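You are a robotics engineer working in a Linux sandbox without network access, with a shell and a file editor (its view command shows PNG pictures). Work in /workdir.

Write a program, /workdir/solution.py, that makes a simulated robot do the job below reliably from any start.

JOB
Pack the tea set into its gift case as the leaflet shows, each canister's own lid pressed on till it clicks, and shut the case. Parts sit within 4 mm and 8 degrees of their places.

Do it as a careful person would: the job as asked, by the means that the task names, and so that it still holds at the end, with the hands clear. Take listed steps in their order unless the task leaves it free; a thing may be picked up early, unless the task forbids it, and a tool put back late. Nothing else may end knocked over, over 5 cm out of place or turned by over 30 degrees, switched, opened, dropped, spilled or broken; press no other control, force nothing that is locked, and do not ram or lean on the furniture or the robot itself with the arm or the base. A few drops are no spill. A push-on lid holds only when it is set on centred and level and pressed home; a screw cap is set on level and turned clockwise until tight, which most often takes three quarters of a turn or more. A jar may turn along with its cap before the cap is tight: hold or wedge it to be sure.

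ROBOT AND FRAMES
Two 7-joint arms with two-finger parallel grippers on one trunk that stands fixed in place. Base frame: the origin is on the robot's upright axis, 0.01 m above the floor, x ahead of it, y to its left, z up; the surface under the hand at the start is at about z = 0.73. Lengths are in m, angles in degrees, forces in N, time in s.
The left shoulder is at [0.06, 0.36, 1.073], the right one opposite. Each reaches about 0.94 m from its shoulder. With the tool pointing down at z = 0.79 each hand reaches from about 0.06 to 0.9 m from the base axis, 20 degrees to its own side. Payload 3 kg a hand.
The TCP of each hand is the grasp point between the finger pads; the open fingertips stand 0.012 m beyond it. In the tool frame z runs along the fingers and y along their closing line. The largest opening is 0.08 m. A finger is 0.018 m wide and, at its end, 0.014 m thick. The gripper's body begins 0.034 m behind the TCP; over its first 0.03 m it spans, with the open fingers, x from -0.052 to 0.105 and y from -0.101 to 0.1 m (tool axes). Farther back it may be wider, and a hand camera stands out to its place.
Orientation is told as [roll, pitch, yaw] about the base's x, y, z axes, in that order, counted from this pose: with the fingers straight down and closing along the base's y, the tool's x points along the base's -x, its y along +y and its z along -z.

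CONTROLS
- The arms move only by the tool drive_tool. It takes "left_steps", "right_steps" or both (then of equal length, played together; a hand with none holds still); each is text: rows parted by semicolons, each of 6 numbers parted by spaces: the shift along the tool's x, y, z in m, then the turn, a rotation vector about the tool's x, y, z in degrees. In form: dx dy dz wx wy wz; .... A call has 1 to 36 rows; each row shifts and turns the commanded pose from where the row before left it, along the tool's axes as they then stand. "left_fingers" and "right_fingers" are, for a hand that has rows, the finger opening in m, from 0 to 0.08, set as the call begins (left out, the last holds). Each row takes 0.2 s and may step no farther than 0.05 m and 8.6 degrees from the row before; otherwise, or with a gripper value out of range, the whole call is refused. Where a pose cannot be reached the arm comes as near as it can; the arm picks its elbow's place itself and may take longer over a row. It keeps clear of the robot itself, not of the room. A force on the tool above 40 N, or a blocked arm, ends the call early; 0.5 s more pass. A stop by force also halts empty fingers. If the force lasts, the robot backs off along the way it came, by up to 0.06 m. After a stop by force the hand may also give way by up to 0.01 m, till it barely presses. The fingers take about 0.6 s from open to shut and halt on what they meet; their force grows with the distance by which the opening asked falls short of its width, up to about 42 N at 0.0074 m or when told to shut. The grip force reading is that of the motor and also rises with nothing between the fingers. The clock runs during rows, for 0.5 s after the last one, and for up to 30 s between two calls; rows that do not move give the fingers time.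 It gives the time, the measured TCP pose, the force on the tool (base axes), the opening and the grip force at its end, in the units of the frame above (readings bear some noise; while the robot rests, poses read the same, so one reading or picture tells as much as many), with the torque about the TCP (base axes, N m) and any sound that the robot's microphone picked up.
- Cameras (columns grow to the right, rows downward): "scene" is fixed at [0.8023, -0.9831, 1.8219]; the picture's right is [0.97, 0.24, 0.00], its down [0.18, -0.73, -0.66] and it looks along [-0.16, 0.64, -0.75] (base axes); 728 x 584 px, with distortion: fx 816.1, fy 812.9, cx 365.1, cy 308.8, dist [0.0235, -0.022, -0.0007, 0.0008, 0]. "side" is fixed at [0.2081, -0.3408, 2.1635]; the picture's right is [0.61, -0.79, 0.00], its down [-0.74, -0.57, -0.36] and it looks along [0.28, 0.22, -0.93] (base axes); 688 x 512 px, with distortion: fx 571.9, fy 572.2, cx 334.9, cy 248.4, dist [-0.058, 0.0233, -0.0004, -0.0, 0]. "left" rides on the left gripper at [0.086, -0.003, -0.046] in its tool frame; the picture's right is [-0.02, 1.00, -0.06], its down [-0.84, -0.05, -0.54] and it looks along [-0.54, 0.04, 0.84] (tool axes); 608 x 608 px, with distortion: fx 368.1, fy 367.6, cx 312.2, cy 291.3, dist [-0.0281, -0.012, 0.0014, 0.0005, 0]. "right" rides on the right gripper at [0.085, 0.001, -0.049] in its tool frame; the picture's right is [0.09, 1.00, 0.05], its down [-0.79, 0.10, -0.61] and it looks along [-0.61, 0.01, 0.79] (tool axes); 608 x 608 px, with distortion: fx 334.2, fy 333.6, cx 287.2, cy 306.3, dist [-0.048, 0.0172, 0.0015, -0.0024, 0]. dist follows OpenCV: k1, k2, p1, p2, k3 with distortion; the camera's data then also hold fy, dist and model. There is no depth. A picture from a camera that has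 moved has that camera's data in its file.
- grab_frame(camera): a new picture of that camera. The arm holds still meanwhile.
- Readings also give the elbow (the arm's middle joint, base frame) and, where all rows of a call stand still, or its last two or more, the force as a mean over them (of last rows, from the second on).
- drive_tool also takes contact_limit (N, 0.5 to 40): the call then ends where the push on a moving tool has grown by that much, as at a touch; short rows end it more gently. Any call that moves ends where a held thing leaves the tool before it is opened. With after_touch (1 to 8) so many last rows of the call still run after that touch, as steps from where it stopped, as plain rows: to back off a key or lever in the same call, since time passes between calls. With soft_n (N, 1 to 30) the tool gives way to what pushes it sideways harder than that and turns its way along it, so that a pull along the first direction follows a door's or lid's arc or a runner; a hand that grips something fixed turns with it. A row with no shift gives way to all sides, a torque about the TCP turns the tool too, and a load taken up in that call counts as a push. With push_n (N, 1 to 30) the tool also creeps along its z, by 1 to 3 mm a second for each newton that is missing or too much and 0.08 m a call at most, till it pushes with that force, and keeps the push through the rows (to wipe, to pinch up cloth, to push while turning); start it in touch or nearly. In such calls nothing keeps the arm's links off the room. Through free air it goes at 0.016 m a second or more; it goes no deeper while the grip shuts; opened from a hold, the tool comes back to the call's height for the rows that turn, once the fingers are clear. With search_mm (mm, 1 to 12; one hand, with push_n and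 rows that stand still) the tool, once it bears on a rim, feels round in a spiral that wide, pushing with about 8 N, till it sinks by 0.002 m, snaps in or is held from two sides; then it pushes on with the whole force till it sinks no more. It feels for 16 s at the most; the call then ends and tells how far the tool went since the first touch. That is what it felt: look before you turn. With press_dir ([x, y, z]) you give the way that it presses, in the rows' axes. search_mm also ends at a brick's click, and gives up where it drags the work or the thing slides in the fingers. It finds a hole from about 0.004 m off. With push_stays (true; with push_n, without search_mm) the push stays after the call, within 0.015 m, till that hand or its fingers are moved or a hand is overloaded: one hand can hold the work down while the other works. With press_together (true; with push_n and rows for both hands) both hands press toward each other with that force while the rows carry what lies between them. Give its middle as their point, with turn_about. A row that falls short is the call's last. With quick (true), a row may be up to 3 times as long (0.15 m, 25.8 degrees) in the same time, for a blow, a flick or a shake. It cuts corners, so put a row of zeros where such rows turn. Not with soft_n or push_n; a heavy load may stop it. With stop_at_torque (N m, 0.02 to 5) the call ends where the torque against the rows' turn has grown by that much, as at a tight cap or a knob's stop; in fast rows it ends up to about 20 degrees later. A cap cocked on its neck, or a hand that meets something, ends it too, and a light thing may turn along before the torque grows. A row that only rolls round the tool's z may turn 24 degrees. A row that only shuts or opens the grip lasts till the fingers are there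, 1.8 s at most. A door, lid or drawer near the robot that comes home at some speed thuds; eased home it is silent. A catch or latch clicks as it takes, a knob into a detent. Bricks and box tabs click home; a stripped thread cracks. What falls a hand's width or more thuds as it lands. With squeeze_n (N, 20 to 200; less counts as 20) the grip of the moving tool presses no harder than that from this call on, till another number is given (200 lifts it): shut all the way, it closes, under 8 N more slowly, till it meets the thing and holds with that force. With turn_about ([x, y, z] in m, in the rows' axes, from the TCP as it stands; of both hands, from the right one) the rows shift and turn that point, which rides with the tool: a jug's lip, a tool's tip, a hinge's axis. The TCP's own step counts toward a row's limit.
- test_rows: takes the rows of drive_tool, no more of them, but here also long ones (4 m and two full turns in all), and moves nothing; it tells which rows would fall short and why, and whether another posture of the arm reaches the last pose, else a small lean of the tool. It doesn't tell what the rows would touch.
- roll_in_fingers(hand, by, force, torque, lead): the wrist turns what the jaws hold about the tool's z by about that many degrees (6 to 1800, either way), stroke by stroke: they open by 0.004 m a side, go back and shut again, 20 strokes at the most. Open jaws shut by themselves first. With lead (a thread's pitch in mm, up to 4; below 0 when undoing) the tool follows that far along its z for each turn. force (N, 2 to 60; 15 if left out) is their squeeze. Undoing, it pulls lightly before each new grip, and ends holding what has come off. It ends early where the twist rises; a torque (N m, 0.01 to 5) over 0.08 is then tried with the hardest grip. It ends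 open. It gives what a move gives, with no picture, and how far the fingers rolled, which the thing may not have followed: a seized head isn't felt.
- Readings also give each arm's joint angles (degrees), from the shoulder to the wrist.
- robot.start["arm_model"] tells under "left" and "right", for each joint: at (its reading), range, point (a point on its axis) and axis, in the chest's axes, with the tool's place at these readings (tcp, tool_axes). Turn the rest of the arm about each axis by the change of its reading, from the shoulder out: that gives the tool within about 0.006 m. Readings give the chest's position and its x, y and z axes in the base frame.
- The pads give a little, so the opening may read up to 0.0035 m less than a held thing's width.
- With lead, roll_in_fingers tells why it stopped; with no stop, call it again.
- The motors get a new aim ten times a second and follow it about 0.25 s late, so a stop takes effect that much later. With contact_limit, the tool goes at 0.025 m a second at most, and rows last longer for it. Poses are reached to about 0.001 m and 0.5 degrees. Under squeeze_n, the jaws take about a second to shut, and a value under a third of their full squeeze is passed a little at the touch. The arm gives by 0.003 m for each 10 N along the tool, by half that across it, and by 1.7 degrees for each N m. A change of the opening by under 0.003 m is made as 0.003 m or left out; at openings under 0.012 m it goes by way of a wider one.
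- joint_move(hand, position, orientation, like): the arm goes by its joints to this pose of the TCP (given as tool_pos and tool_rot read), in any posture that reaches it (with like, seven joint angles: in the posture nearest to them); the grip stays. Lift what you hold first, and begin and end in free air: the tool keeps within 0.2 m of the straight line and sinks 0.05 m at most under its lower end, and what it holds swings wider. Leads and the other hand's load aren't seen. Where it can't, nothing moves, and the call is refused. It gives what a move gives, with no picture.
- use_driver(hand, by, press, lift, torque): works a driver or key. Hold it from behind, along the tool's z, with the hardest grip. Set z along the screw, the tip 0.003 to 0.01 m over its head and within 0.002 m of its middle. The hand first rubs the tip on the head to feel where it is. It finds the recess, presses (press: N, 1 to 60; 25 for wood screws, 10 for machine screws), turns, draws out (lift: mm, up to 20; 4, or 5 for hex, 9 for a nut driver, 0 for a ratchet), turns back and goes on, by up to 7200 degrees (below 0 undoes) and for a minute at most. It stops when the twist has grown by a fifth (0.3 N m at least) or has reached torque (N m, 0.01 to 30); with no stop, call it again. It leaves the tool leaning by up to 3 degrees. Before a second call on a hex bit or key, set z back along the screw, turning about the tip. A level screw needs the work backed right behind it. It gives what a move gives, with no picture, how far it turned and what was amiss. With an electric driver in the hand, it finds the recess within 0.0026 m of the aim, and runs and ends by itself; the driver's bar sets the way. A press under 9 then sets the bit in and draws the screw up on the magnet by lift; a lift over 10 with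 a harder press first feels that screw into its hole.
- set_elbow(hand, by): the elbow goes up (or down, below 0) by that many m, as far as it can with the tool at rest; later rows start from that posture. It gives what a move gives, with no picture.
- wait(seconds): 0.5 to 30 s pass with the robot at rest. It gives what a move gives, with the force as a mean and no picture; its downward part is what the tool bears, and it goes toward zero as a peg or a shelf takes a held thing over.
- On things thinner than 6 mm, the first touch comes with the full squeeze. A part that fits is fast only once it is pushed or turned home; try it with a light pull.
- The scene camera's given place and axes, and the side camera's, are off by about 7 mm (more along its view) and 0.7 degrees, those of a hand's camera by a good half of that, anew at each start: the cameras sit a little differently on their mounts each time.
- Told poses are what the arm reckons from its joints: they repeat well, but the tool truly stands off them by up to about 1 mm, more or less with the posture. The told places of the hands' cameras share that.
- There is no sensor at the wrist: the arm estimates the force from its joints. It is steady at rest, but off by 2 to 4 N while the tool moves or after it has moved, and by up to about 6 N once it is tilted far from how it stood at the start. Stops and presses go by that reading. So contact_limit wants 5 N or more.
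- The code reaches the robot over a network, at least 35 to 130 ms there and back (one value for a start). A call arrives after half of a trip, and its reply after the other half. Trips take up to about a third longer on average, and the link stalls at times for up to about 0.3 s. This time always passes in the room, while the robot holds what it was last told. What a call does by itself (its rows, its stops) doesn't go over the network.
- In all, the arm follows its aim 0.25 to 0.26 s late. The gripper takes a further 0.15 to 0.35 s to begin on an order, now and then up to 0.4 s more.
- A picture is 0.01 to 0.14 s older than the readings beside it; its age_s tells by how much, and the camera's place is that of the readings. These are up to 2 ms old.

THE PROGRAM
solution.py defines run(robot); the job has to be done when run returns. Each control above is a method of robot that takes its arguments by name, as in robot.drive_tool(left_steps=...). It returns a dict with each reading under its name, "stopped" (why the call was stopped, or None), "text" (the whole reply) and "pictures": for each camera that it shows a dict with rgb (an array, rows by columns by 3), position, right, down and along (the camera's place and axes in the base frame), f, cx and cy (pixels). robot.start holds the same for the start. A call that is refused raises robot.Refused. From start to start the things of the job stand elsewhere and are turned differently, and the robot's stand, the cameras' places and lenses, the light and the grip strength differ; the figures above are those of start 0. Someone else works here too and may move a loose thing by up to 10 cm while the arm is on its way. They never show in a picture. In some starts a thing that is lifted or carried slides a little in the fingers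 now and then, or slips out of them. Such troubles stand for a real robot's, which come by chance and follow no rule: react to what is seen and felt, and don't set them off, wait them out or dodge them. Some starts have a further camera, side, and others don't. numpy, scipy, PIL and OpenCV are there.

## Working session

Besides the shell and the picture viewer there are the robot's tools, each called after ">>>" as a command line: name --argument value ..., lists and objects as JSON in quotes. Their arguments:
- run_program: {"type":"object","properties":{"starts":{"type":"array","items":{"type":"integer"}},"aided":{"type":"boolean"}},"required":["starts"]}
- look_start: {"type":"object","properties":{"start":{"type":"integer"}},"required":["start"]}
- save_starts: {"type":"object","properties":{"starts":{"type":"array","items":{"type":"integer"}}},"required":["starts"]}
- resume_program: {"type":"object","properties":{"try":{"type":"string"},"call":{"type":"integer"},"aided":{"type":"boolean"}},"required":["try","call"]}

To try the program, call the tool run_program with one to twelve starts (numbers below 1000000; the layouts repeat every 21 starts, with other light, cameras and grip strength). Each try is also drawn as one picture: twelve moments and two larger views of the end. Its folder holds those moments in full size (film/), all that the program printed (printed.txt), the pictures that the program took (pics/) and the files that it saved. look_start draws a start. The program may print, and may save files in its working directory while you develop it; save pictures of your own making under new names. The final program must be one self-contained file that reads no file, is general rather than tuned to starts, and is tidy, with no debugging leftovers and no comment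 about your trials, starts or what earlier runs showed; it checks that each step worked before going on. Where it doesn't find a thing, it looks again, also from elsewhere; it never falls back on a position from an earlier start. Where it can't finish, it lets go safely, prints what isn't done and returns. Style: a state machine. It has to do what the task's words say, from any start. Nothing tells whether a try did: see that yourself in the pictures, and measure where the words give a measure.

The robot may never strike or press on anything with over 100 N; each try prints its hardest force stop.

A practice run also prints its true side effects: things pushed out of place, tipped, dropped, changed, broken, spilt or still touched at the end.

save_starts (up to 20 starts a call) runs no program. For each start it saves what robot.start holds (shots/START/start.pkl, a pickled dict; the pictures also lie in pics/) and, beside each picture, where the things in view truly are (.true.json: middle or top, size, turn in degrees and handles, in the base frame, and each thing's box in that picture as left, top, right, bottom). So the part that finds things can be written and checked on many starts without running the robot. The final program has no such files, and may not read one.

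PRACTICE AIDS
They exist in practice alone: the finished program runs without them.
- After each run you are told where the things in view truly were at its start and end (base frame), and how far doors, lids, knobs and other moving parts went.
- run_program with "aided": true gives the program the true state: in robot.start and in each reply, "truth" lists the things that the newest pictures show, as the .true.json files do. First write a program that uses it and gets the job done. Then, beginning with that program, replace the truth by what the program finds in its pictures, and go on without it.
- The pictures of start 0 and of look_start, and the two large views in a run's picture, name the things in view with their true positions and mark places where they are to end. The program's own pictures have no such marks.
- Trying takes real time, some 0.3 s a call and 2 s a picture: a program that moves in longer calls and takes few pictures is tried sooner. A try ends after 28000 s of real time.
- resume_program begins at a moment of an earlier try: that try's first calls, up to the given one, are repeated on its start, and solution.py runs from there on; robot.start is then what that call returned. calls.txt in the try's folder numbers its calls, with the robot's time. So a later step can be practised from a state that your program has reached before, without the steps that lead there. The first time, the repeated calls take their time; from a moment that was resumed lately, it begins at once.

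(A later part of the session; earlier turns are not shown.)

```bash
cd /workdir && cat src/50_arm.py src/60_hand.py src/65_scene.py
```

```text
# ---------------------------------------------------------------- the arms

class Arm:
    """Kinematics of one arm, for many joint vectors at once (radians)."""

    def __init__(self, model, chest):
        self.reference = np.radians(model["at"])
        self.low, self.high = np.radians(model["range"]).T
        self.points = to_world(chest, model["point"])
        self.axes = unit(np.array(model["axis"]) @ chest[:3, :3].T)
        self.tool = chest @ pose(model["tcp"], Rotation.from_matrix(np.array(model["tool_axes"]).T).as_matrix())
        self.shoulder = self.points[0]
        self.cross = np.array([np.cross(np.eye(3), axis) for axis in self.axes])
        self.balls = self._link_balls()

    def _link_balls(self):
        """Spheres (link, centre, radius) that cover the arm from the upper arm to the wrist."""
        shoulder, upper, elbow, wrist = self.points[[1, 2, 3, 4]]
        inward = [axis * -np.sign(axis[1] * shoulder[1]) for axis in self.axes]
        fore = self.axes[4] * np.sign(self.axes[4] @ (wrist - elbow))
        back = -self.tool[:3, 2]
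        balls = [(1, shoulder + t * (upper - shoulder), 0.065) for t in (0.3, 0.55, 0.8)]
        balls += [(2, elbow + t * inward[3], 0.06) for t in (-0.055, 0.0, 0.055)]
        balls += [(4, wrist - a * fore + b * inward[5], r) for a, b, r in (
            (0.32, 0, 0.06), (0.27, 0, 0.06), (0.22, 0.005, 0.06), (0.18, 0.045, 0.048), (0.14, 0.075, 0.036),
            (0.105, 0.085, 0.034), (0.07, 0.09, 0.036), (0.035, 0.085, 0.044), (0, 0.08, 0.052), (0, 0.04, 0.052))]
        balls += [(5, wrist + t * inward[5], 0.05) for t in (-0.012, 0.015)]
        balls += [(5, self.tool[:3, 3] + h * back, 0.047) for h in (0.135, 0.165, 0.195, 0.225, 0.255)]
        return balls

    def forward(self, joints):
        """Tool poses, and the motion of every link from the reference posture."""
        links, frame = [], np.eye(4)
        for k, angle in enumerate((joints - self.reference).T):
            sin, cos = np.sin(angle)[:, None, None], np.cos(angle)[:, None, None]
            step = np.tile(np.eye(4), (len(joints), 1, 1))
            step[:, :3, :3] += sin * self.cross[k] + (1 - cos) * (self.cross[k] @ self.cross[k])
            step[:, :3, 3] = self.points[k] - step[:, :3, :3] @ self.points[k]
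            frame = frame @ step
            links.append(frame)
        return frame @ self.tool, links

    def solve(self, targets, joints, rounds=12):
        """Joint angles for the target poses by least motion from those given, and which were reached."""
        joints = np.array(np.broadcast_to(joints, (len(targets), 7)))
        for remaining in range(rounds, -1, -1):
            tools, links = self.forward(joints)
            error = np.hstack([targets[:, :3, 3] - tools[:, :3, 3],
                               0.3 * rotvec(targets[:, :3, :3] @ tools[:, :3, :3].transpose(0, 2, 1))])
            if remaining == 0 or np.abs(error).max() < 2e-4:
                break
            columns = []
            for k, link in enumerate(links):
                axis = link[:, :3, :3] @ self.axes[k]
                lever = tools[:, :3, 3] - link[:, :3, :3] @ self.points[k] - link[:, :3, 3]
                columns.append(np.hstack([np.cross(axis, lever), 0.3 * axis]))
            jacobian = np.stack(columns, axis=2)
            square = jacobian @ jacobian.transpose(0, 2, 1) + 2e-4 * np.eye(6)
            step = (jacobian.transpose(0, 2, 1) @ np.linalg.solve(square, error[..., None]))[..., 0]
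            joints += step / np.maximum(1, np.abs(step).max(axis=1, keepdims=True) / 0.5)
        return joints, (length(error) < 1.5 * MM) & (self.slack(joints) > 0)

    def slack(self, joints):
        """Degrees left to the nearest joint limit or to a stretched elbow."""
        to_limit = np.degrees(np.minimum(joints - self.low, self.high - joints).min(axis=1)) - 3
        return np.minimum(to_limit, np.degrees(joints[:, 3]) - 34)

    def natural(self, targets):
        """Like solve, from a posture with the elbow up and the arm turned toward each target."""
        offset = targets[:, :3, 3] - 0.2 * targets[:, :3, 2] - self.shoulder
        bearing = np.arctan2(offset[:, 1], offset[:, 0])
        yaw = np.arctan2(-targets[:, 0, 1], targets[:, 1, 1])
        stretch = np.clip((length(offset[:, :2]) - 0.42) / 0.2, -1, 1.7)[:, None]
        joints = np.radians([0, -5, 0, 140, 0, 45, 0] + stretch * [0, 30, 0, -40, 0, 8, 0])
        joints[:, 0] = bearing * self.axes[0, 2]
        middle = (self.low[6] + self.high[6]) / 2
        joints[:, 6] = middle + np.radians(wrap(np.degrees((yaw - bearing) * self.axes[6, 2] - middle)))
        joints = self.solve(targets, joints)[0]
        joints[:, 6] = middle + np.radians(wrap(np.degrees(joints[:, 6] - middle)))
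        return self.solve(targets, joints, 0)

    def spheres(self, links):
        centres = [links[link][:, :3, :3] @ centre + links[link][:, :3, 3] for link, centre, _ in self.balls]
        return np.stack(centres, axis=1), np.array([radius for _, _, radius in self.balls])


def gripper_spheres(opening, mount):
    """Spheres (centres in the tool frame, radii) of the gripper's body, and of its fingers."""
    body = [(0, y, z, r) for z, r in ((-53, 20), (-80, 24)) for y in np.linspace(r - 103, 103 - r, 11)]
    body += [(0, y, -118, 31) for y in (-70, -35, 0, 35, 70)]
    body += [(x, y, -43, 9) for x in (-10, 10) for y in (-94, -78, -62, -46, 46, 62, 78, 94)]
    body += [(-41, y, z, 14) for y in (-8, 8) for z in (-55, -73)]
    lens = (mount.told[:3, 3] - 0.016 * mount.told[:3, 2]) / MM
    body += [(*lens, 22)] + [(*(lens + t * ((30, 0, -93) - lens)), 9) for t in (0.4, 0.6, 0.8)]
    fingers = [(x, side * (opening / 2 / MM + y), z, 7.5) for side in (1, -1) for x in (-3.5, 3.5)
               for y, z in ((8, 5.5), (8, -3), (13, -13), (19, -23), (19, -31)) if opening is not None]
    return [(table[:, :3], table[:, 3]) for table in (np.array(body) * MM, np.reshape(fingers, (-1, 4)) * MM)]
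class Trouble(Exception):
    """A step did not go as it should."""


class Link:
    """The robot, and its latest readings."""

    def __init__(self, robot):
        self.robot = robot
        self.readings = robot.start
        self.sounds = ""

    def call(self, control, **arguments):
        self.readings = getattr(self.robot, control)(**arguments)
        self.sounds += str(self.readings.get("heard") or "")
        return self.readings["stopped"]


class Hand:
    """One arm with its gripper and camera."""

    def __init__(self, link, name):
        self.link, self.name = link, name
        start = link.readings
        chest = pose(start["chest position"], np.array(start["chest axes"]).T)
        self.arm = Arm(start["arm_model"][name], chest)
        self.side = np.sign(self.arm.shoulder[1])
        self.rest_pose = tool_pose((0.33, self.arm.shoulder[1], 1.2))
        self.rest_joints = self.arm.natural(self.rest_pose[None])[0][0]
        centres, radii = self.arm.spheres(self.arm.forward(self.rest_joints[None])[1])
        self.rest_spheres = (np.vstack([centres[0], self.arm.shoulder, to_world(self.rest_pose, -0.07 * UP)]),
                             np.concatenate([radii, [0.12, 0.12]]) + 0.02)
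        self.mount = Mount(self._picture(), self.tool)
        self.aim = self.tool  # the commanded pose
        self.load = None  # what the fingers hold, as a part in the tool's frame

    def _reading(self, key):
        return np.array(self.link.readings[f"{self.name}_{key}"], float)

    def _picture(self):
        return self.link.robot.grab_frame(camera=self.name)["pictures"][self.name]

    @property
    def tool(self):
        roll, pitch, yaw = self._reading("tool_rot")
        return tool_pose(self._reading("tool_pos"), yaw, pitch, roll)

    @property
    def joints(self):
        return np.radians(self._reading("joint angles"))

    @property
    def opening(self):
        return float(self._reading("opening"))

    @property
    def force(self):
        return self._reading("ft_force")

    def look(self):
        return View(self._picture(), self.mount, self.opening)

    def follow(self, waypoints, step=0.025, fingers=None, rest=0, **options):
        """Drive through the poses and rest for so many rows; returns why it was stopped, or None."""
        poses = [self.aim]
        for waypoint in waypoints:
            poses += between(poses[-1], waypoint, step, min(8.0, 400 * step))
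        poses += poses[-1:] * rest
        if fingers is not None:
            options[f"{self.name}_fingers"] = float(np.clip(fingers, 0, 0.08))
        moves = [np.linalg.inv(a) @ b for a, b in zip(poses, poses[1:])]
        rows = [" ".join(f"{v:.6f}" for v in (*move[:3, 3], *np.degrees(rotvec(move[:3, :3])))) for move in moves]
        for first in range(0, len(rows), 36):
            options[f"{self.name}_steps"] = "; ".join(rows[first:first + 36])
            stopped = self.link.call("drive_tool", **options)
            if stopped:
                break
        tool, self.aim = self.tool, poses[-1]
        if stopped:
            way = [each for a, b in zip(poses, poses[1:]) for each in between(a, b, step / 10, 1.0)]
            self.aim = min(way, key=lambda each: np.dot(gap(each, tool), (1, MM)))
        if "push_n" in options or np.dot(gap(self.aim, tool), (1, MM)) > 0.006:
            self.aim = tool
        return stopped

    def swing(self, target, joints):
        """Go to a pose by the joints, in the posture given; returns why it was stopped, or None.

        A wide swing is made in halves, since the robot would choose a way of its own for it.
        """
        halfway = (self.joints + joints) / 2
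        middle = self.arm.forward(halfway[None])[0][0]
        straight = (self.tool + target) / 2
        if length((middle - straight)[:3, 3]) > 0.045 or middle[2, :3] @ unit(straight[2, :3]) < 0.97:
            stopped = self.swing(middle, halfway)
            if stopped:
                return stopped
        roll_pitch_yaw = Rotation.from_matrix(target[:3, :3] @ TOOL_DOWN).as_euler("xyz", degrees=True)
        try:
            stopped = self.link.call("joint_move", hand=self.name, position=target[:3, 3].tolist(),
                                     orientation=roll_pitch_yaw.tolist(), like=np.degrees(joints).tolist())
            self.aim = self.tool if stopped else target
        except self.link.robot.Refused:
            way = self.arm.forward(np.linspace(self.joints, joints, 12)[1:-1])[0]
            stopped = self.follow([*way, target], step=0.04)
        return stopped or ("out of reach" if gap(self.tool, target)[0] > 0.005 else None)
# ---------------------------------------------------------------- free space

JOINT_LEVERS = np.array([0.7, 0.7, 0.45, 0.5, 0.2, 0.22, 0.11])


class Scene:
    """All that is known of the work place."""

    def __init__(self, hands, case, room, parts=()):
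        self.hands, self.case, self.room, self.parts = hands, case, room, list(parts)

    def but(self, **changes):
        other = copy.copy(self)
        vars(other).update(changes)
        return other

    def without(self, *parts):
        return self.but(parts=[part for part in self.parts if part not in parts])

    def with_case_at(self, frame):
        """The scene as it would be with the case, and all in it, moved."""
        motion = frame @ np.linalg.inv(self.case.frame)
        return self.but(case=self.case.moved(frame),
                        parts=[part.moved(motion @ part.frame) if part.packed else part for part in self.parts])

    def move_case(self, frame):
        motion = frame @ np.linalg.inv(self.case.frame)
        self.case = self.case.moved(frame)
        for part in self.parts:
            if part.packed:
                part.frame = motion @ part.frame

    def parts_hide(self, eye, points):
        return np.any([nothing_hides(eye, points), *(part.hides(eye, points) for part in self.parts)], axis=0)

    def hides(self, eye, points):
        return self.case.hides(eye, points) | self.parts_hide(eye, points)

    def ground(self, points):
        """The height of the table or the insert under each point."""
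        return np.where(self.case.under(points), self.case.state[2], self.case.table)

    def distance(self, points):
        nearest = np.minimum(self.case.distance(points), self.room.distance(points))
        for part in self.parts:
            near = length(points - part.foot) < 0.16
            if near.any():
                nearest[near] = np.minimum(nearest[near], part.distance(points[near]))
        return nearest

    def clearance(self, hand, joints, opening, target=None, load=None):
        """The narrowest gap round the arm in each posture.

        The fingers may touch the target and the ground by it; with no opening given, they are left out.
        """
        tools, links = hand.arm.forward(joints)
        (body, body_radii), (fingers, finger_radii) = gripper_spheres(opening, hand.mount)
        arm, arm_radii = hand.arm.spheres(links)
        held = np.vstack(list(load.solids(0))) if load else np.zeros((0, 3))
        centres = np.hstack([arm, carried(tools, np.vstack([body, held, fingers]))])
        radii = np.concatenate([arm_radii + 0.01, body_radii + 0.001, np.full(len(held), 0.004), finger_radii])
        nearest = self.distance(centres)
        strict = np.s_[:, :-len(fingers)] if target else np.s_[:]
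        nearest[strict] = np.minimum(nearest[strict], centres[strict][..., 2] - self.ground(centres[strict]))
        if target:
            nearest[strict] = np.minimum(nearest[strict], target.distance(centres[strict]) + 0.002)
            nearest = np.minimum(nearest, target.distance(centres, body=False))
        balls, ball_radii = next(other.rest_spheres for other in self.hands if other is not hand)
        across = np.abs(centres[..., 1] + hand.arm.shoulder[1]) < 0.3
        nearest[across] = np.minimum(nearest[across], (cdist(centres[across], balls) - ball_radii).min(axis=1))
        return (nearest - radii).min(axis=1)


def find_route(scene, hand, start, goal):
    """Postures through which straight joint moves lead from start to goal; None if there are none."""
    arm = hand.arm

    def span(a, b):
        return length((a - b) * JOINT_LEVERS)

    def gaps(joints):
        return scene.clearance(hand, joints.reshape(-1, 7), hand.opening, load=hand.load).reshape(joints.shape[:-1])

    def free(a, b, margin, count=None):
        count = count or int(span(a, b).max() / 0.012) + 3
        way = np.linspace(a, b, count + 1)
        needed = np.minimum(margin, np.minimum(start_gap + 0.2 * span(way, start), goal_gap + 0.2 * span(way, goal)))
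        return (gaps(way) > needed - 0.003).all(axis=0)

    def stations(joints, margin):
        tool = arm.forward(joints[None])[0][0]
        inward = unit((arm.shoulder - tool[:3, 3]) * (1, 1, 0))
        asides = [np.zeros(3), 0.2 * inward, *(0.08 * circle(6) @ turn("z", -heading(inward)))]
        poses = [shifted(tool, aside + UP * rise) for rise in (0, 0.05, 0.11, 0.19, 0.28, 0.36) for aside in asides
                 if tool[2, 3] + rise < scene.case.table + 0.55 or rise == 0]
        postures, reached = arm.solve(np.array(poses[1:]), joints)
        postures = postures[reached]
        if len(postures):
            postures = postures[free(np.broadcast_to(joints, postures.shape), postures, margin)]
        return np.vstack([joints, postures])

    start_gap, goal_gap = gaps(np.array([start, goal]))
    for margin in (0.025, 0.008):
        if free(start[None], goal[None], margin)[0]:
            return [goal]
        pairs = np.array(list(itertools.product(stations(start, margin), stations(goal, margin))))
        legs = np.array([span(start, pairs[:, 0]), span(pairs[:, 0], pairs[:, 1]), span(pairs[:, 1], goal)])
        pairs = pairs[np.argsort((legs + 0.08 * (legs > 0)).sum(axis=0))]
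        for first in range(0, len(pairs), 40):
            batch = pairs[first:first + 40]
            for a, b in batch[free(batch[:, 0], batch[:, 1], margin, 7)]:
                if free(a[None], b[None], margin)[0]:
                    return [via for via in (a, b) if span(via, start) > 0 and span(via, goal) > 0] + [goal]
    return None


def viewpoint(scene, hand, target, distances, yaw, pitch=0):
    """A free tool pose and posture with a clear sight of the target, as near to the yaw and pitch as can be."""
    choices = sorted(itertools.product(range(len(distances)), range(-180, 180, 15), (-15, 0, 15, 30, 45)),
                     key=lambda choice: 40 * choice[0] + abs(choice[1]) + 1.5 * abs(choice[2] - pitch))
    poses = np.array([hand.mount.aimed(target, distances[k], yaw + off, lean) for k, off, lean in choices])
    postures, reached = hand.arm.natural(poses)
    poses, postures = poses[reached], postures[reached]
    around = target + 0.03 * circle(6)
    if len(poses):
        clear = scene.clearance(hand, postures, 0.08) > 0.025
        for tool, joints in zip(poses[clear], postures[clear]):
            if not scene.case.behind_lid(to_world(tool, hand.mount.told[:3, 3]), around).any():
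                return tool, joints
    return None
```

```bash
cd /workdir && cat src/70_plan.py
```

```text
# ---------------------------------------------------------------- planning grips

# For each kind: the height above its foot that the fingertips come down to, and its width there.
GRIPS = {"teapot": (20, 66), "clay lid": (14, 13), "beaker": (33, 53), "strainer": (19, 56),
         "cup": (26, 48), "canister": (29, 44), "lid": (3, 44)}
YAWS = np.arange(0, 360, 10)
PITCHES = np.array([0, 12, -12, 24, -24, 34, 43, 50, 57])
PAD_HALF, PAD_MIDDLE = 9 * MM, 3 * MM


class Stance:
    """How a hand comes at a piece of work: its poses from the work outward, and its posture at the last."""

    def __init__(self, hand, poses, joints, cost, opening=None):
        self.hand, self.poses, self.joints, self.cost, self.opening = hand, list(poses), joints, cost, opening


def cheapest(stances):
    return min((stance for stance in stances if np.isfinite(stance.cost)), key=lambda s: s.cost, default=None)


def pads_at(point, yaw, pitch):
    """The tool pose that has the middle of the pads at the point."""
    tool = tool_pose(point, yaw, pitch)
    return shifted(tool, -PAD_MIDDLE * tool[:3, 2])


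def width(part):
    return GRIPS[part.kind][1] * part.mm


def grip_poses(part, pitches, yaws=YAWS):
    """Tool poses that grip a standing part, by pitch and then by yaw."""
    leans = np.radians(np.abs(pitches))
    heights = GRIPS[part.kind][0] * part.mm + PAD_HALF * (np.cos(leans) + np.sin(leans))
    grips = np.array([pads_at(UP * height, 0, pitch) for height, pitch in zip(heights, pitches)])
    return (turned_about_axis(part.frame, yaws) @ grips[:, None]).reshape(-1, 4, 4)


def turned_about_axis(frame, yaws=YAWS):
    return np.array([frame @ pose(axes=axes) for axes in turn("z", yaws[:, None])])


def trace(arm, ways):
    """Postures along each of many ways of poses, and which of the ways the arm can follow."""
    postures = np.zeros(ways.shape[:2] + (7,))
    able = (length(ways[..., :3, 3] - 0.2 * ways[..., :3, 2] - arm.shoulder) < 0.82).all(axis=1)
    for k in range(ways.shape[1]):
        if able.any():
            postures[able, k], able[able.copy()] = (arm.solve(ways[able, k], postures[able, k - 1]) if k
                                                    else arm.natural(ways[able, 0]))
    return postures, able


def effort(arm, postures, tools, gaps):
    """A cost for working in these postures; infinite where the hand has no room."""
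    slack = arm.slack(postures.reshape(-1, 7)).reshape(postures.shape[:2]).min(axis=1)
    lean = np.degrees(np.arccos(np.clip(-tools[:, 2, 2], -1, 1)))
    return np.where(gaps > 0.001, 0.025 * lean + 2 * np.exp(-gaps / 0.005) + np.exp(-slack / 8)
                    + length(tools[:, :3, 3] - arm.shoulder) + 0.05 * np.abs(postures[:, 0, [2, 4, 6]]).sum(axis=1),
                    np.inf)


def stances(scene, hand, part, poses, play, from_above=False):
    """A stance for each tool pose at the part, with the fingers open by so much beyond its width."""
    rise, back = (0.07, 0.015) if from_above or scene.case.under(part.foot) else (0.015, 0.065)
    ways = np.stack([shifted(poses, UP * up - away * poses[:, :3, 2]) for up, away in (
        (0, 0), (rise / 2, 0), (rise, 0), (rise, back / 2), (rise, back))], axis=1)
    opening = min(0.08, width(part) + play)
    postures, able = trace(hand.arm, ways)
    gaps = np.where(able, 1.0, 0.0)
    for k in (0, 4, 2, 1 if rise > back else 3):
        left = gaps > 0.001
        if left.any():
            found = scene.clearance(hand, postures[left, k], opening, target=part)
            gaps[left] = np.minimum(gaps[left], found)
    costs = effort(hand.arm, postures, poses, np.maximum(gaps, 0))
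    return [Stance(hand, way[::2], joints[-1], cost, opening) for way, joints, cost in zip(ways, postures, costs)]


PICK_PLAY, RELEASE_PLAY = 0.014, 0.006


def plan_pick(scene, part):
    """The best way to take the part from where it is; None if there is none."""
    rest = scene.without(part)
    return (cheapest(stance for hand in scene.hands
                     for stance in stances(rest, hand, part, grip_poses(part, PITCHES), PICK_PLAY))
            or cheapest(stance for hand in scene.hands for stance in long_reaches(rest, hand, part)))


def long_reaches(scene, hand, part):
    """Stances for a part far out: the hand lies flat and stands to one side, so that a finger draws it in."""
    outward = (part.foot - hand.arm.shoulder) @ part.frame[:3, :3]
    if 0.78 < length(outward[:2]) < 0.96:
        poses = grip_poses(part, np.array([50, 57, 63, 69]), heading(-outward) + np.arange(-50, 51, 2.5))
        poses = shifted(poses, UP * min(6, 0.2 * (part.shape.height - GRIPS[part.kind][0])) * MM)
        for aside in np.array([-1, -0.7, 0, 0.7, 1]) * min(0.02, 0.037 - width(part) / 2):
            for from_above in (False, True):
                for stance in stances(scene, hand, part, poses @ pose((0, aside, 0)), 0.08, from_above):
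                    stance.cost += 1 + 50 * abs(aside)
                    yield stance


def blockers(scene, part):
    """The loose parts that have to go before a hand can get at this one; none if that wouldn't help."""
    near = [other for other in scene.parts if not other.packed and 0 < length(other.foot - part.foot) < 0.25]
    if not plan_pick(scene.without(*near), part):
        return []
    for other in sorted(near, key=lambda other: -length(other.foot - part.foot)):
        fewer = [each for each in near if each is not other]
        if plan_pick(scene.without(*fewer), part):
            near = fewer
    return near


def plan_transfer(scene, part, seated):
    """The best way to take the part such that the same grip can seat it; None if there is none."""
    found = []
    for hand in scene.hands:
        picks = stances(scene.without(part), hand, part, grip_poses(part, PITCHES[:5]), PICK_PLAY)
        picks = np.reshape(picks, (-1, len(YAWS)))
        rows = [k for k, row in enumerate(picks) if cheapest(row)]
        if rows:
            puts = stances(scene.without(part), hand, seated, grip_poses(seated, PITCHES[rows]), RELEASE_PLAY)
            costs = np.reshape([put.cost for put in puts], (len(rows), -1))
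            if part.kind != "teapot":
                costs[:] = costs.min(axis=1, keepdims=True)
            for pick, cost in zip(picks[rows].ravel(), costs.ravel()):
                pick.cost += cost
                found.append(pick)
    return cheapest(found)


def plan_put(scene, hand, placed, turnable=True):
    """The best way to bring the part that the hand holds to this place; None if there is none."""
    frames = turned_about_axis(placed.frame) if turnable else placed.frame[None]
    return cheapest(stances(scene, hand, placed, frames @ np.linalg.inv(hand.load.frame), RELEASE_PLAY))


def spare_spots(scene, hand, track, shunned):
    """Roomy places on the table for what the hand holds, off the case's track, the best first."""
    spots = flat_grid(*WORK_AREA, 0.015, scene.case.table).reshape(-1, 3)
    reach = length((spots - hand.arm.shoulder)[:, :2])
    spots = spots[(scene.room.inset(spots) > 0.07) & (reach > 0.33) & (reach < 0.76)]
    cases = [scene.case.moved(frame) for frame in (scene.case.frame, *track)]
    span = hand.load.shape.span * hand.load.mm
    to_case = np.min([np.minimum(case.base_distance(spots), case.distance(spots + 0.05 * UP)) for case in cases], axis=0)
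    to_lid = np.min([case.distance(spots + z * UP) for case in (cases[0], cases[-1]) for z in (0.1, 0.2, 0.28)], axis=0)
    to_room, to_any = scene.room.distance(spots), scene.distance(spots + 0.01 * UP)
    shoulders = np.array([length((spots - each.arm.shoulder)[:, :2]) for each in scene.hands])
    costs = (8 * np.maximum(0, 0.16 - to_lid) + 4 * np.maximum(0, 0.15 - to_room)
             + 12 * np.maximum(0, span + 0.06 - to_any) + 0.5 * length(spots - hand.tool[:3, 3])
             + np.clip(shoulders.max(axis=0) - 0.72, 0, 0.1) * 2)
    costs[(to_case < span + 0.035) | (to_any < span + 0.022) | (shoulders.min(axis=0) < 0.3)] = np.inf
    for part in shunned:
        costs += 10 * np.maximum(0, 0.2 - length(spots - part.foot))
    while np.isfinite(costs.min(initial=np.inf)):
        spot = spots[costs.argmin()]
        costs[length(spots - spot) < 0.05] = np.inf
        yield spot


# ---------------------------------------------------------------- planning for the case

WELL_DEPTH = 18
# The leaflet's steps: the kind of part, its wells, and the height of its foot above their floor.
LEAFLET = [("beaker", [1], 0), ("teapot", [0], 0), ("strainer", [1], 36), ("clay lid", [0], 41),
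           ("cup", [2, 3, 4, 5, 6, 7], 0), ("canister", [8, 9, 10], 0), ("lid", [8, 9, 10], 47.5)]
WEBS = [(2, 3), (3, 4), (5, 6), (6, 7), (2, 5), (3, 6), (4, 7), (8, 9), (9, 10)]
TAB_GRIP = np.array([0, -245, 21])


class Seat:
    """A place in the case, and the part that has been put there."""

    def __init__(self, kind, well, height):
        self.kind, self.well = kind, well
        self.spot = np.array([*WELLS[well, :2], height - WELL_DEPTH])
        self.colour = None
        self.part = None

    def ideal(self, case):
        """The part as it is to sit."""
        part = Part(self.kind, case.frame @ pose(self.spot * case.mm), case.mm)
        part.colour = self.colour
        return part


def can_fill(scene, seats, seat):
    """Whether a hand can fill the seat from above when all seats before it are filled."""
    packed = scene.but(parts=[other.ideal(scene.case) for other in seats[:seats.index(seat)]])
    part = seat.ideal(scene.case)
    poses = grip_poses(part, PITCHES[:1])
    return any(stance.cost < 2.6 for hand in sorted(scene.hands, key=lambda h: length(h.arm.shoulder - part.foot))
               for stance in stances(packed, hand, part, poses, RELEASE_PLAY))


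def plan_shutting(scene):
    """The best way to lower the lid by its tab.

    Its poses: clear of the shut lid, along the lid's arc from shut to open, and clear of the open lid.
    """
    case = scene.case
    angles = np.linspace(0.3, case.lid_angle, 13)
    tabs = [to_world(case.lid_frame(angle), TAB_GRIP * case.mm) for angle in angles]
    ways = np.array([[pads_at(tab, case.yaw + 90 * flip, -flip * lean)
                      for tab, lean in zip(tabs, np.linspace(last, first, len(tabs)))]
                     for flip in (1, -1) for last in (15, 30) for first in (0, 20, 40, -25)])
    ends = ways[:, [0, -1]]
    clear = shifted(ends, -0.04 * ends[..., :3, 2])
    ways = np.concatenate([clear[:, :1], ways, clear[:, 1:]], axis=1)
    found = []
    for hand in scene.hands:
        postures, able = trace(hand.arm, ways)
        if able.any():
            gaps = []
            for k, angle in enumerate(np.pad(angles, 1, "edge")):
                lowered = case.moved(case.frame)
                lowered.lid_angle = angle
                gaps.append(scene.but(case=lowered).clearance(hand, postures[able, k], None))
            costs = effort(hand.arm, postures[able], ways[able, -1], np.maximum(0, np.min(gaps, axis=0)))
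            found += map(Stance, itertools.repeat(hand), ways[able], postures[able, -1], costs)
    return cheapest(found)


def plan_drag(scene, seats, frames):
    """The best way to draw the case through these frames, by the foam between two empty wells.

    Its poses: clear above the end, from the end back to the start, and clear above the start.
    """
    case, filled = scene.case, {seat.well for seat in seats if seat.part}
    grips = np.array([pads_at(np.append(WELLS[[a, b], :2].mean(axis=0) * case.mm, -5 * MM + 0.06 * MM * abs(pitch)),
                              heading(WELLS[a] - WELLS[b]) + flip, pitch)
                      for a, b in WEBS if not filled & {a, b} for flip in (90, -90) for pitch in (0, 20, 35)])
    if not len(grips):
        return None
    ways = frames[None, ::-1] @ grips[:, None]
    ways = np.concatenate([shifted(ways[:, :1], 0.06 * UP), ways, shifted(ways[:, -1:], 0.06 * UP)], axis=1)
    found = []
    for hand in scene.hands:
        postures, able = trace(hand.arm, ways)
        gaps = np.where(able, 1.0, 0.0)
        for k, frame in enumerate([frames[-1], *frames[::-1], frames[0]]):
            left = gaps > 0.001
            if left.any():
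                gaps[left] = np.minimum(gaps[left], scene.with_case_at(frame).clearance(hand, postures[left, k], None))
        costs = effort(hand.arm, postures, ways[:, 0], np.maximum(gaps, 0)) + 5 * length(grips[:, :2, 3])
        found += map(Stance, itertools.repeat(hand), ways, postures[:, -1], costs)
    return cheapest(found)


def case_tracks(scene):
    """Ways along which the case can slide without meeting the room, as frames, with a cost for each."""
    case, room = scene.case, scene.room
    moves = np.array(list(itertools.product(np.arange(-0.36, 0.13, 0.04), np.arange(-0.28, 0.29, 0.04),
                                            range(-165, 181, 15), (0.0, 0.5))))
    moves = moves[(moves[:, 3] == 0) | (moves[:, 2] != 0)]
    share, wait = np.linspace(0, 1, 13), moves[:, 3:]
    frames = np.tile(case.frame, (len(moves), len(share), 1, 1))
    frames[..., :2, 3] += np.minimum(1, share / (1 - wait))[..., None] * moves[:, None, :2]
    yaws = case.yaw + np.maximum(0, (share - wait) / (1 - wait)) * moves[:, 2:3]
    frames[..., :3, :3] = turn("z", yaws.reshape(-1, 1)).reshape(frames[..., :3, :3].shape)
    base = corners(*CASE_BOX)[1::2] * case.mm
    lid = to_local(case.frame, to_world(case.lid_frame(), corners(*LID_BOX)[1::2] * case.mm))
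    outline = np.unique(np.vstack([np.linspace(a, b, 5) for face in (base, lid)
                                   for a, b in face[[(0, 1), (1, 3), (3, 2), (2, 0)], :]]).round(5), axis=0)
    points = carried(frames.reshape(-1, 4, 4), outline)
    gaps = np.minimum(room.distance(points), room.inset(points)).min(axis=1).reshape(len(moves), -1)
    free = (gaps > np.minimum(0.015, gaps[:, :1] - 0.003)).all(axis=1) & (gaps[:, -1] > 0.02)
    return frames[free], (4 * length(moves[:, :2]) + np.abs(moves[:, 2]) / 60 + 0.4 * moves[:, 3])[free]


def swept_parts(case, tracks, parts):
    """For each track, which of the parts the case would run into."""
    feet = np.reshape([part.foot for part in parts], (-1, 3))
    local = (feet - tracks[..., None, :3, 3]) @ tracks[..., :3, :3] / case.mm
    gaps = box_distance(local[..., :2], CASE_BOX[0, :2], CASE_BOX[1, :2] + (0, 62))
    needed = np.minimum([part.shape.span + 10 for part in parts], gaps[:, :1] - 1)
    return (gaps < needed).any(axis=1)


def plan_case_move(scene, seats):
    """Where the case has to go so that all that is left can be reached.

    Returns its track and the parts to be cleared away first, or None if no move helps.
    """
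    loose = [part for part in scene.parts if not part.packed]
    bare = scene.without(*loose)
    stuck = [part for part in loose if not plan_pick(bare, part)]
    away = bare.with_case_at(shifted(scene.case.frame, (5, 0, 0)))
    freeable = {part: stance.cost for part in stuck for stance in [plan_pick(away, part)] if stance}

    def within_reach(part):
        return lambda trial: any(stance and stance.cost < freeable[part] + 0.7 for stance in [plan_pick(trial, part)])

    needs = [within_reach(part) for part in freeable] + [plan_shutting]
    needs += [lambda trial, seat=seat: can_fill(trial, seats, seat) for seat in seats if not seat.part]

    def serves(trial):
        for need in needs:
            if not need(trial):
                needs.insert(0, needs.pop(needs.index(need)))
                return False
        return True

    if serves(bare):
        return None
    tracks, costs = case_tracks(scene)
    swept = swept_parts(scene.case, tracks, loose)
    wells = carried(tracks[:, -1], WELLS * (1, 1, 0) * scene.case.mm)
    reach = np.min([length((wells - hand.arm.shoulder)[..., :2]) for hand in scene.hands], axis=0).max(axis=1)
    hopeful = (reach < 0.78) & ~swept[:, [part in stuck for part in loose]].any(axis=1)
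    costs = costs + 0.6 * swept.sum(axis=1)
    for k in sorted(np.flatnonzero(hopeful), key=costs.item):
        trial = bare.with_case_at(tracks[k, -1])
        if serves(trial) and plan_drag(scene.without(*set(loose) - set(stuck)), seats, tracks[k]):
            return tracks[k], [part for part, hit in zip(loose, swept[k])
                               if hit or not (part in stuck or plan_pick(trial, part))]
    return None
```

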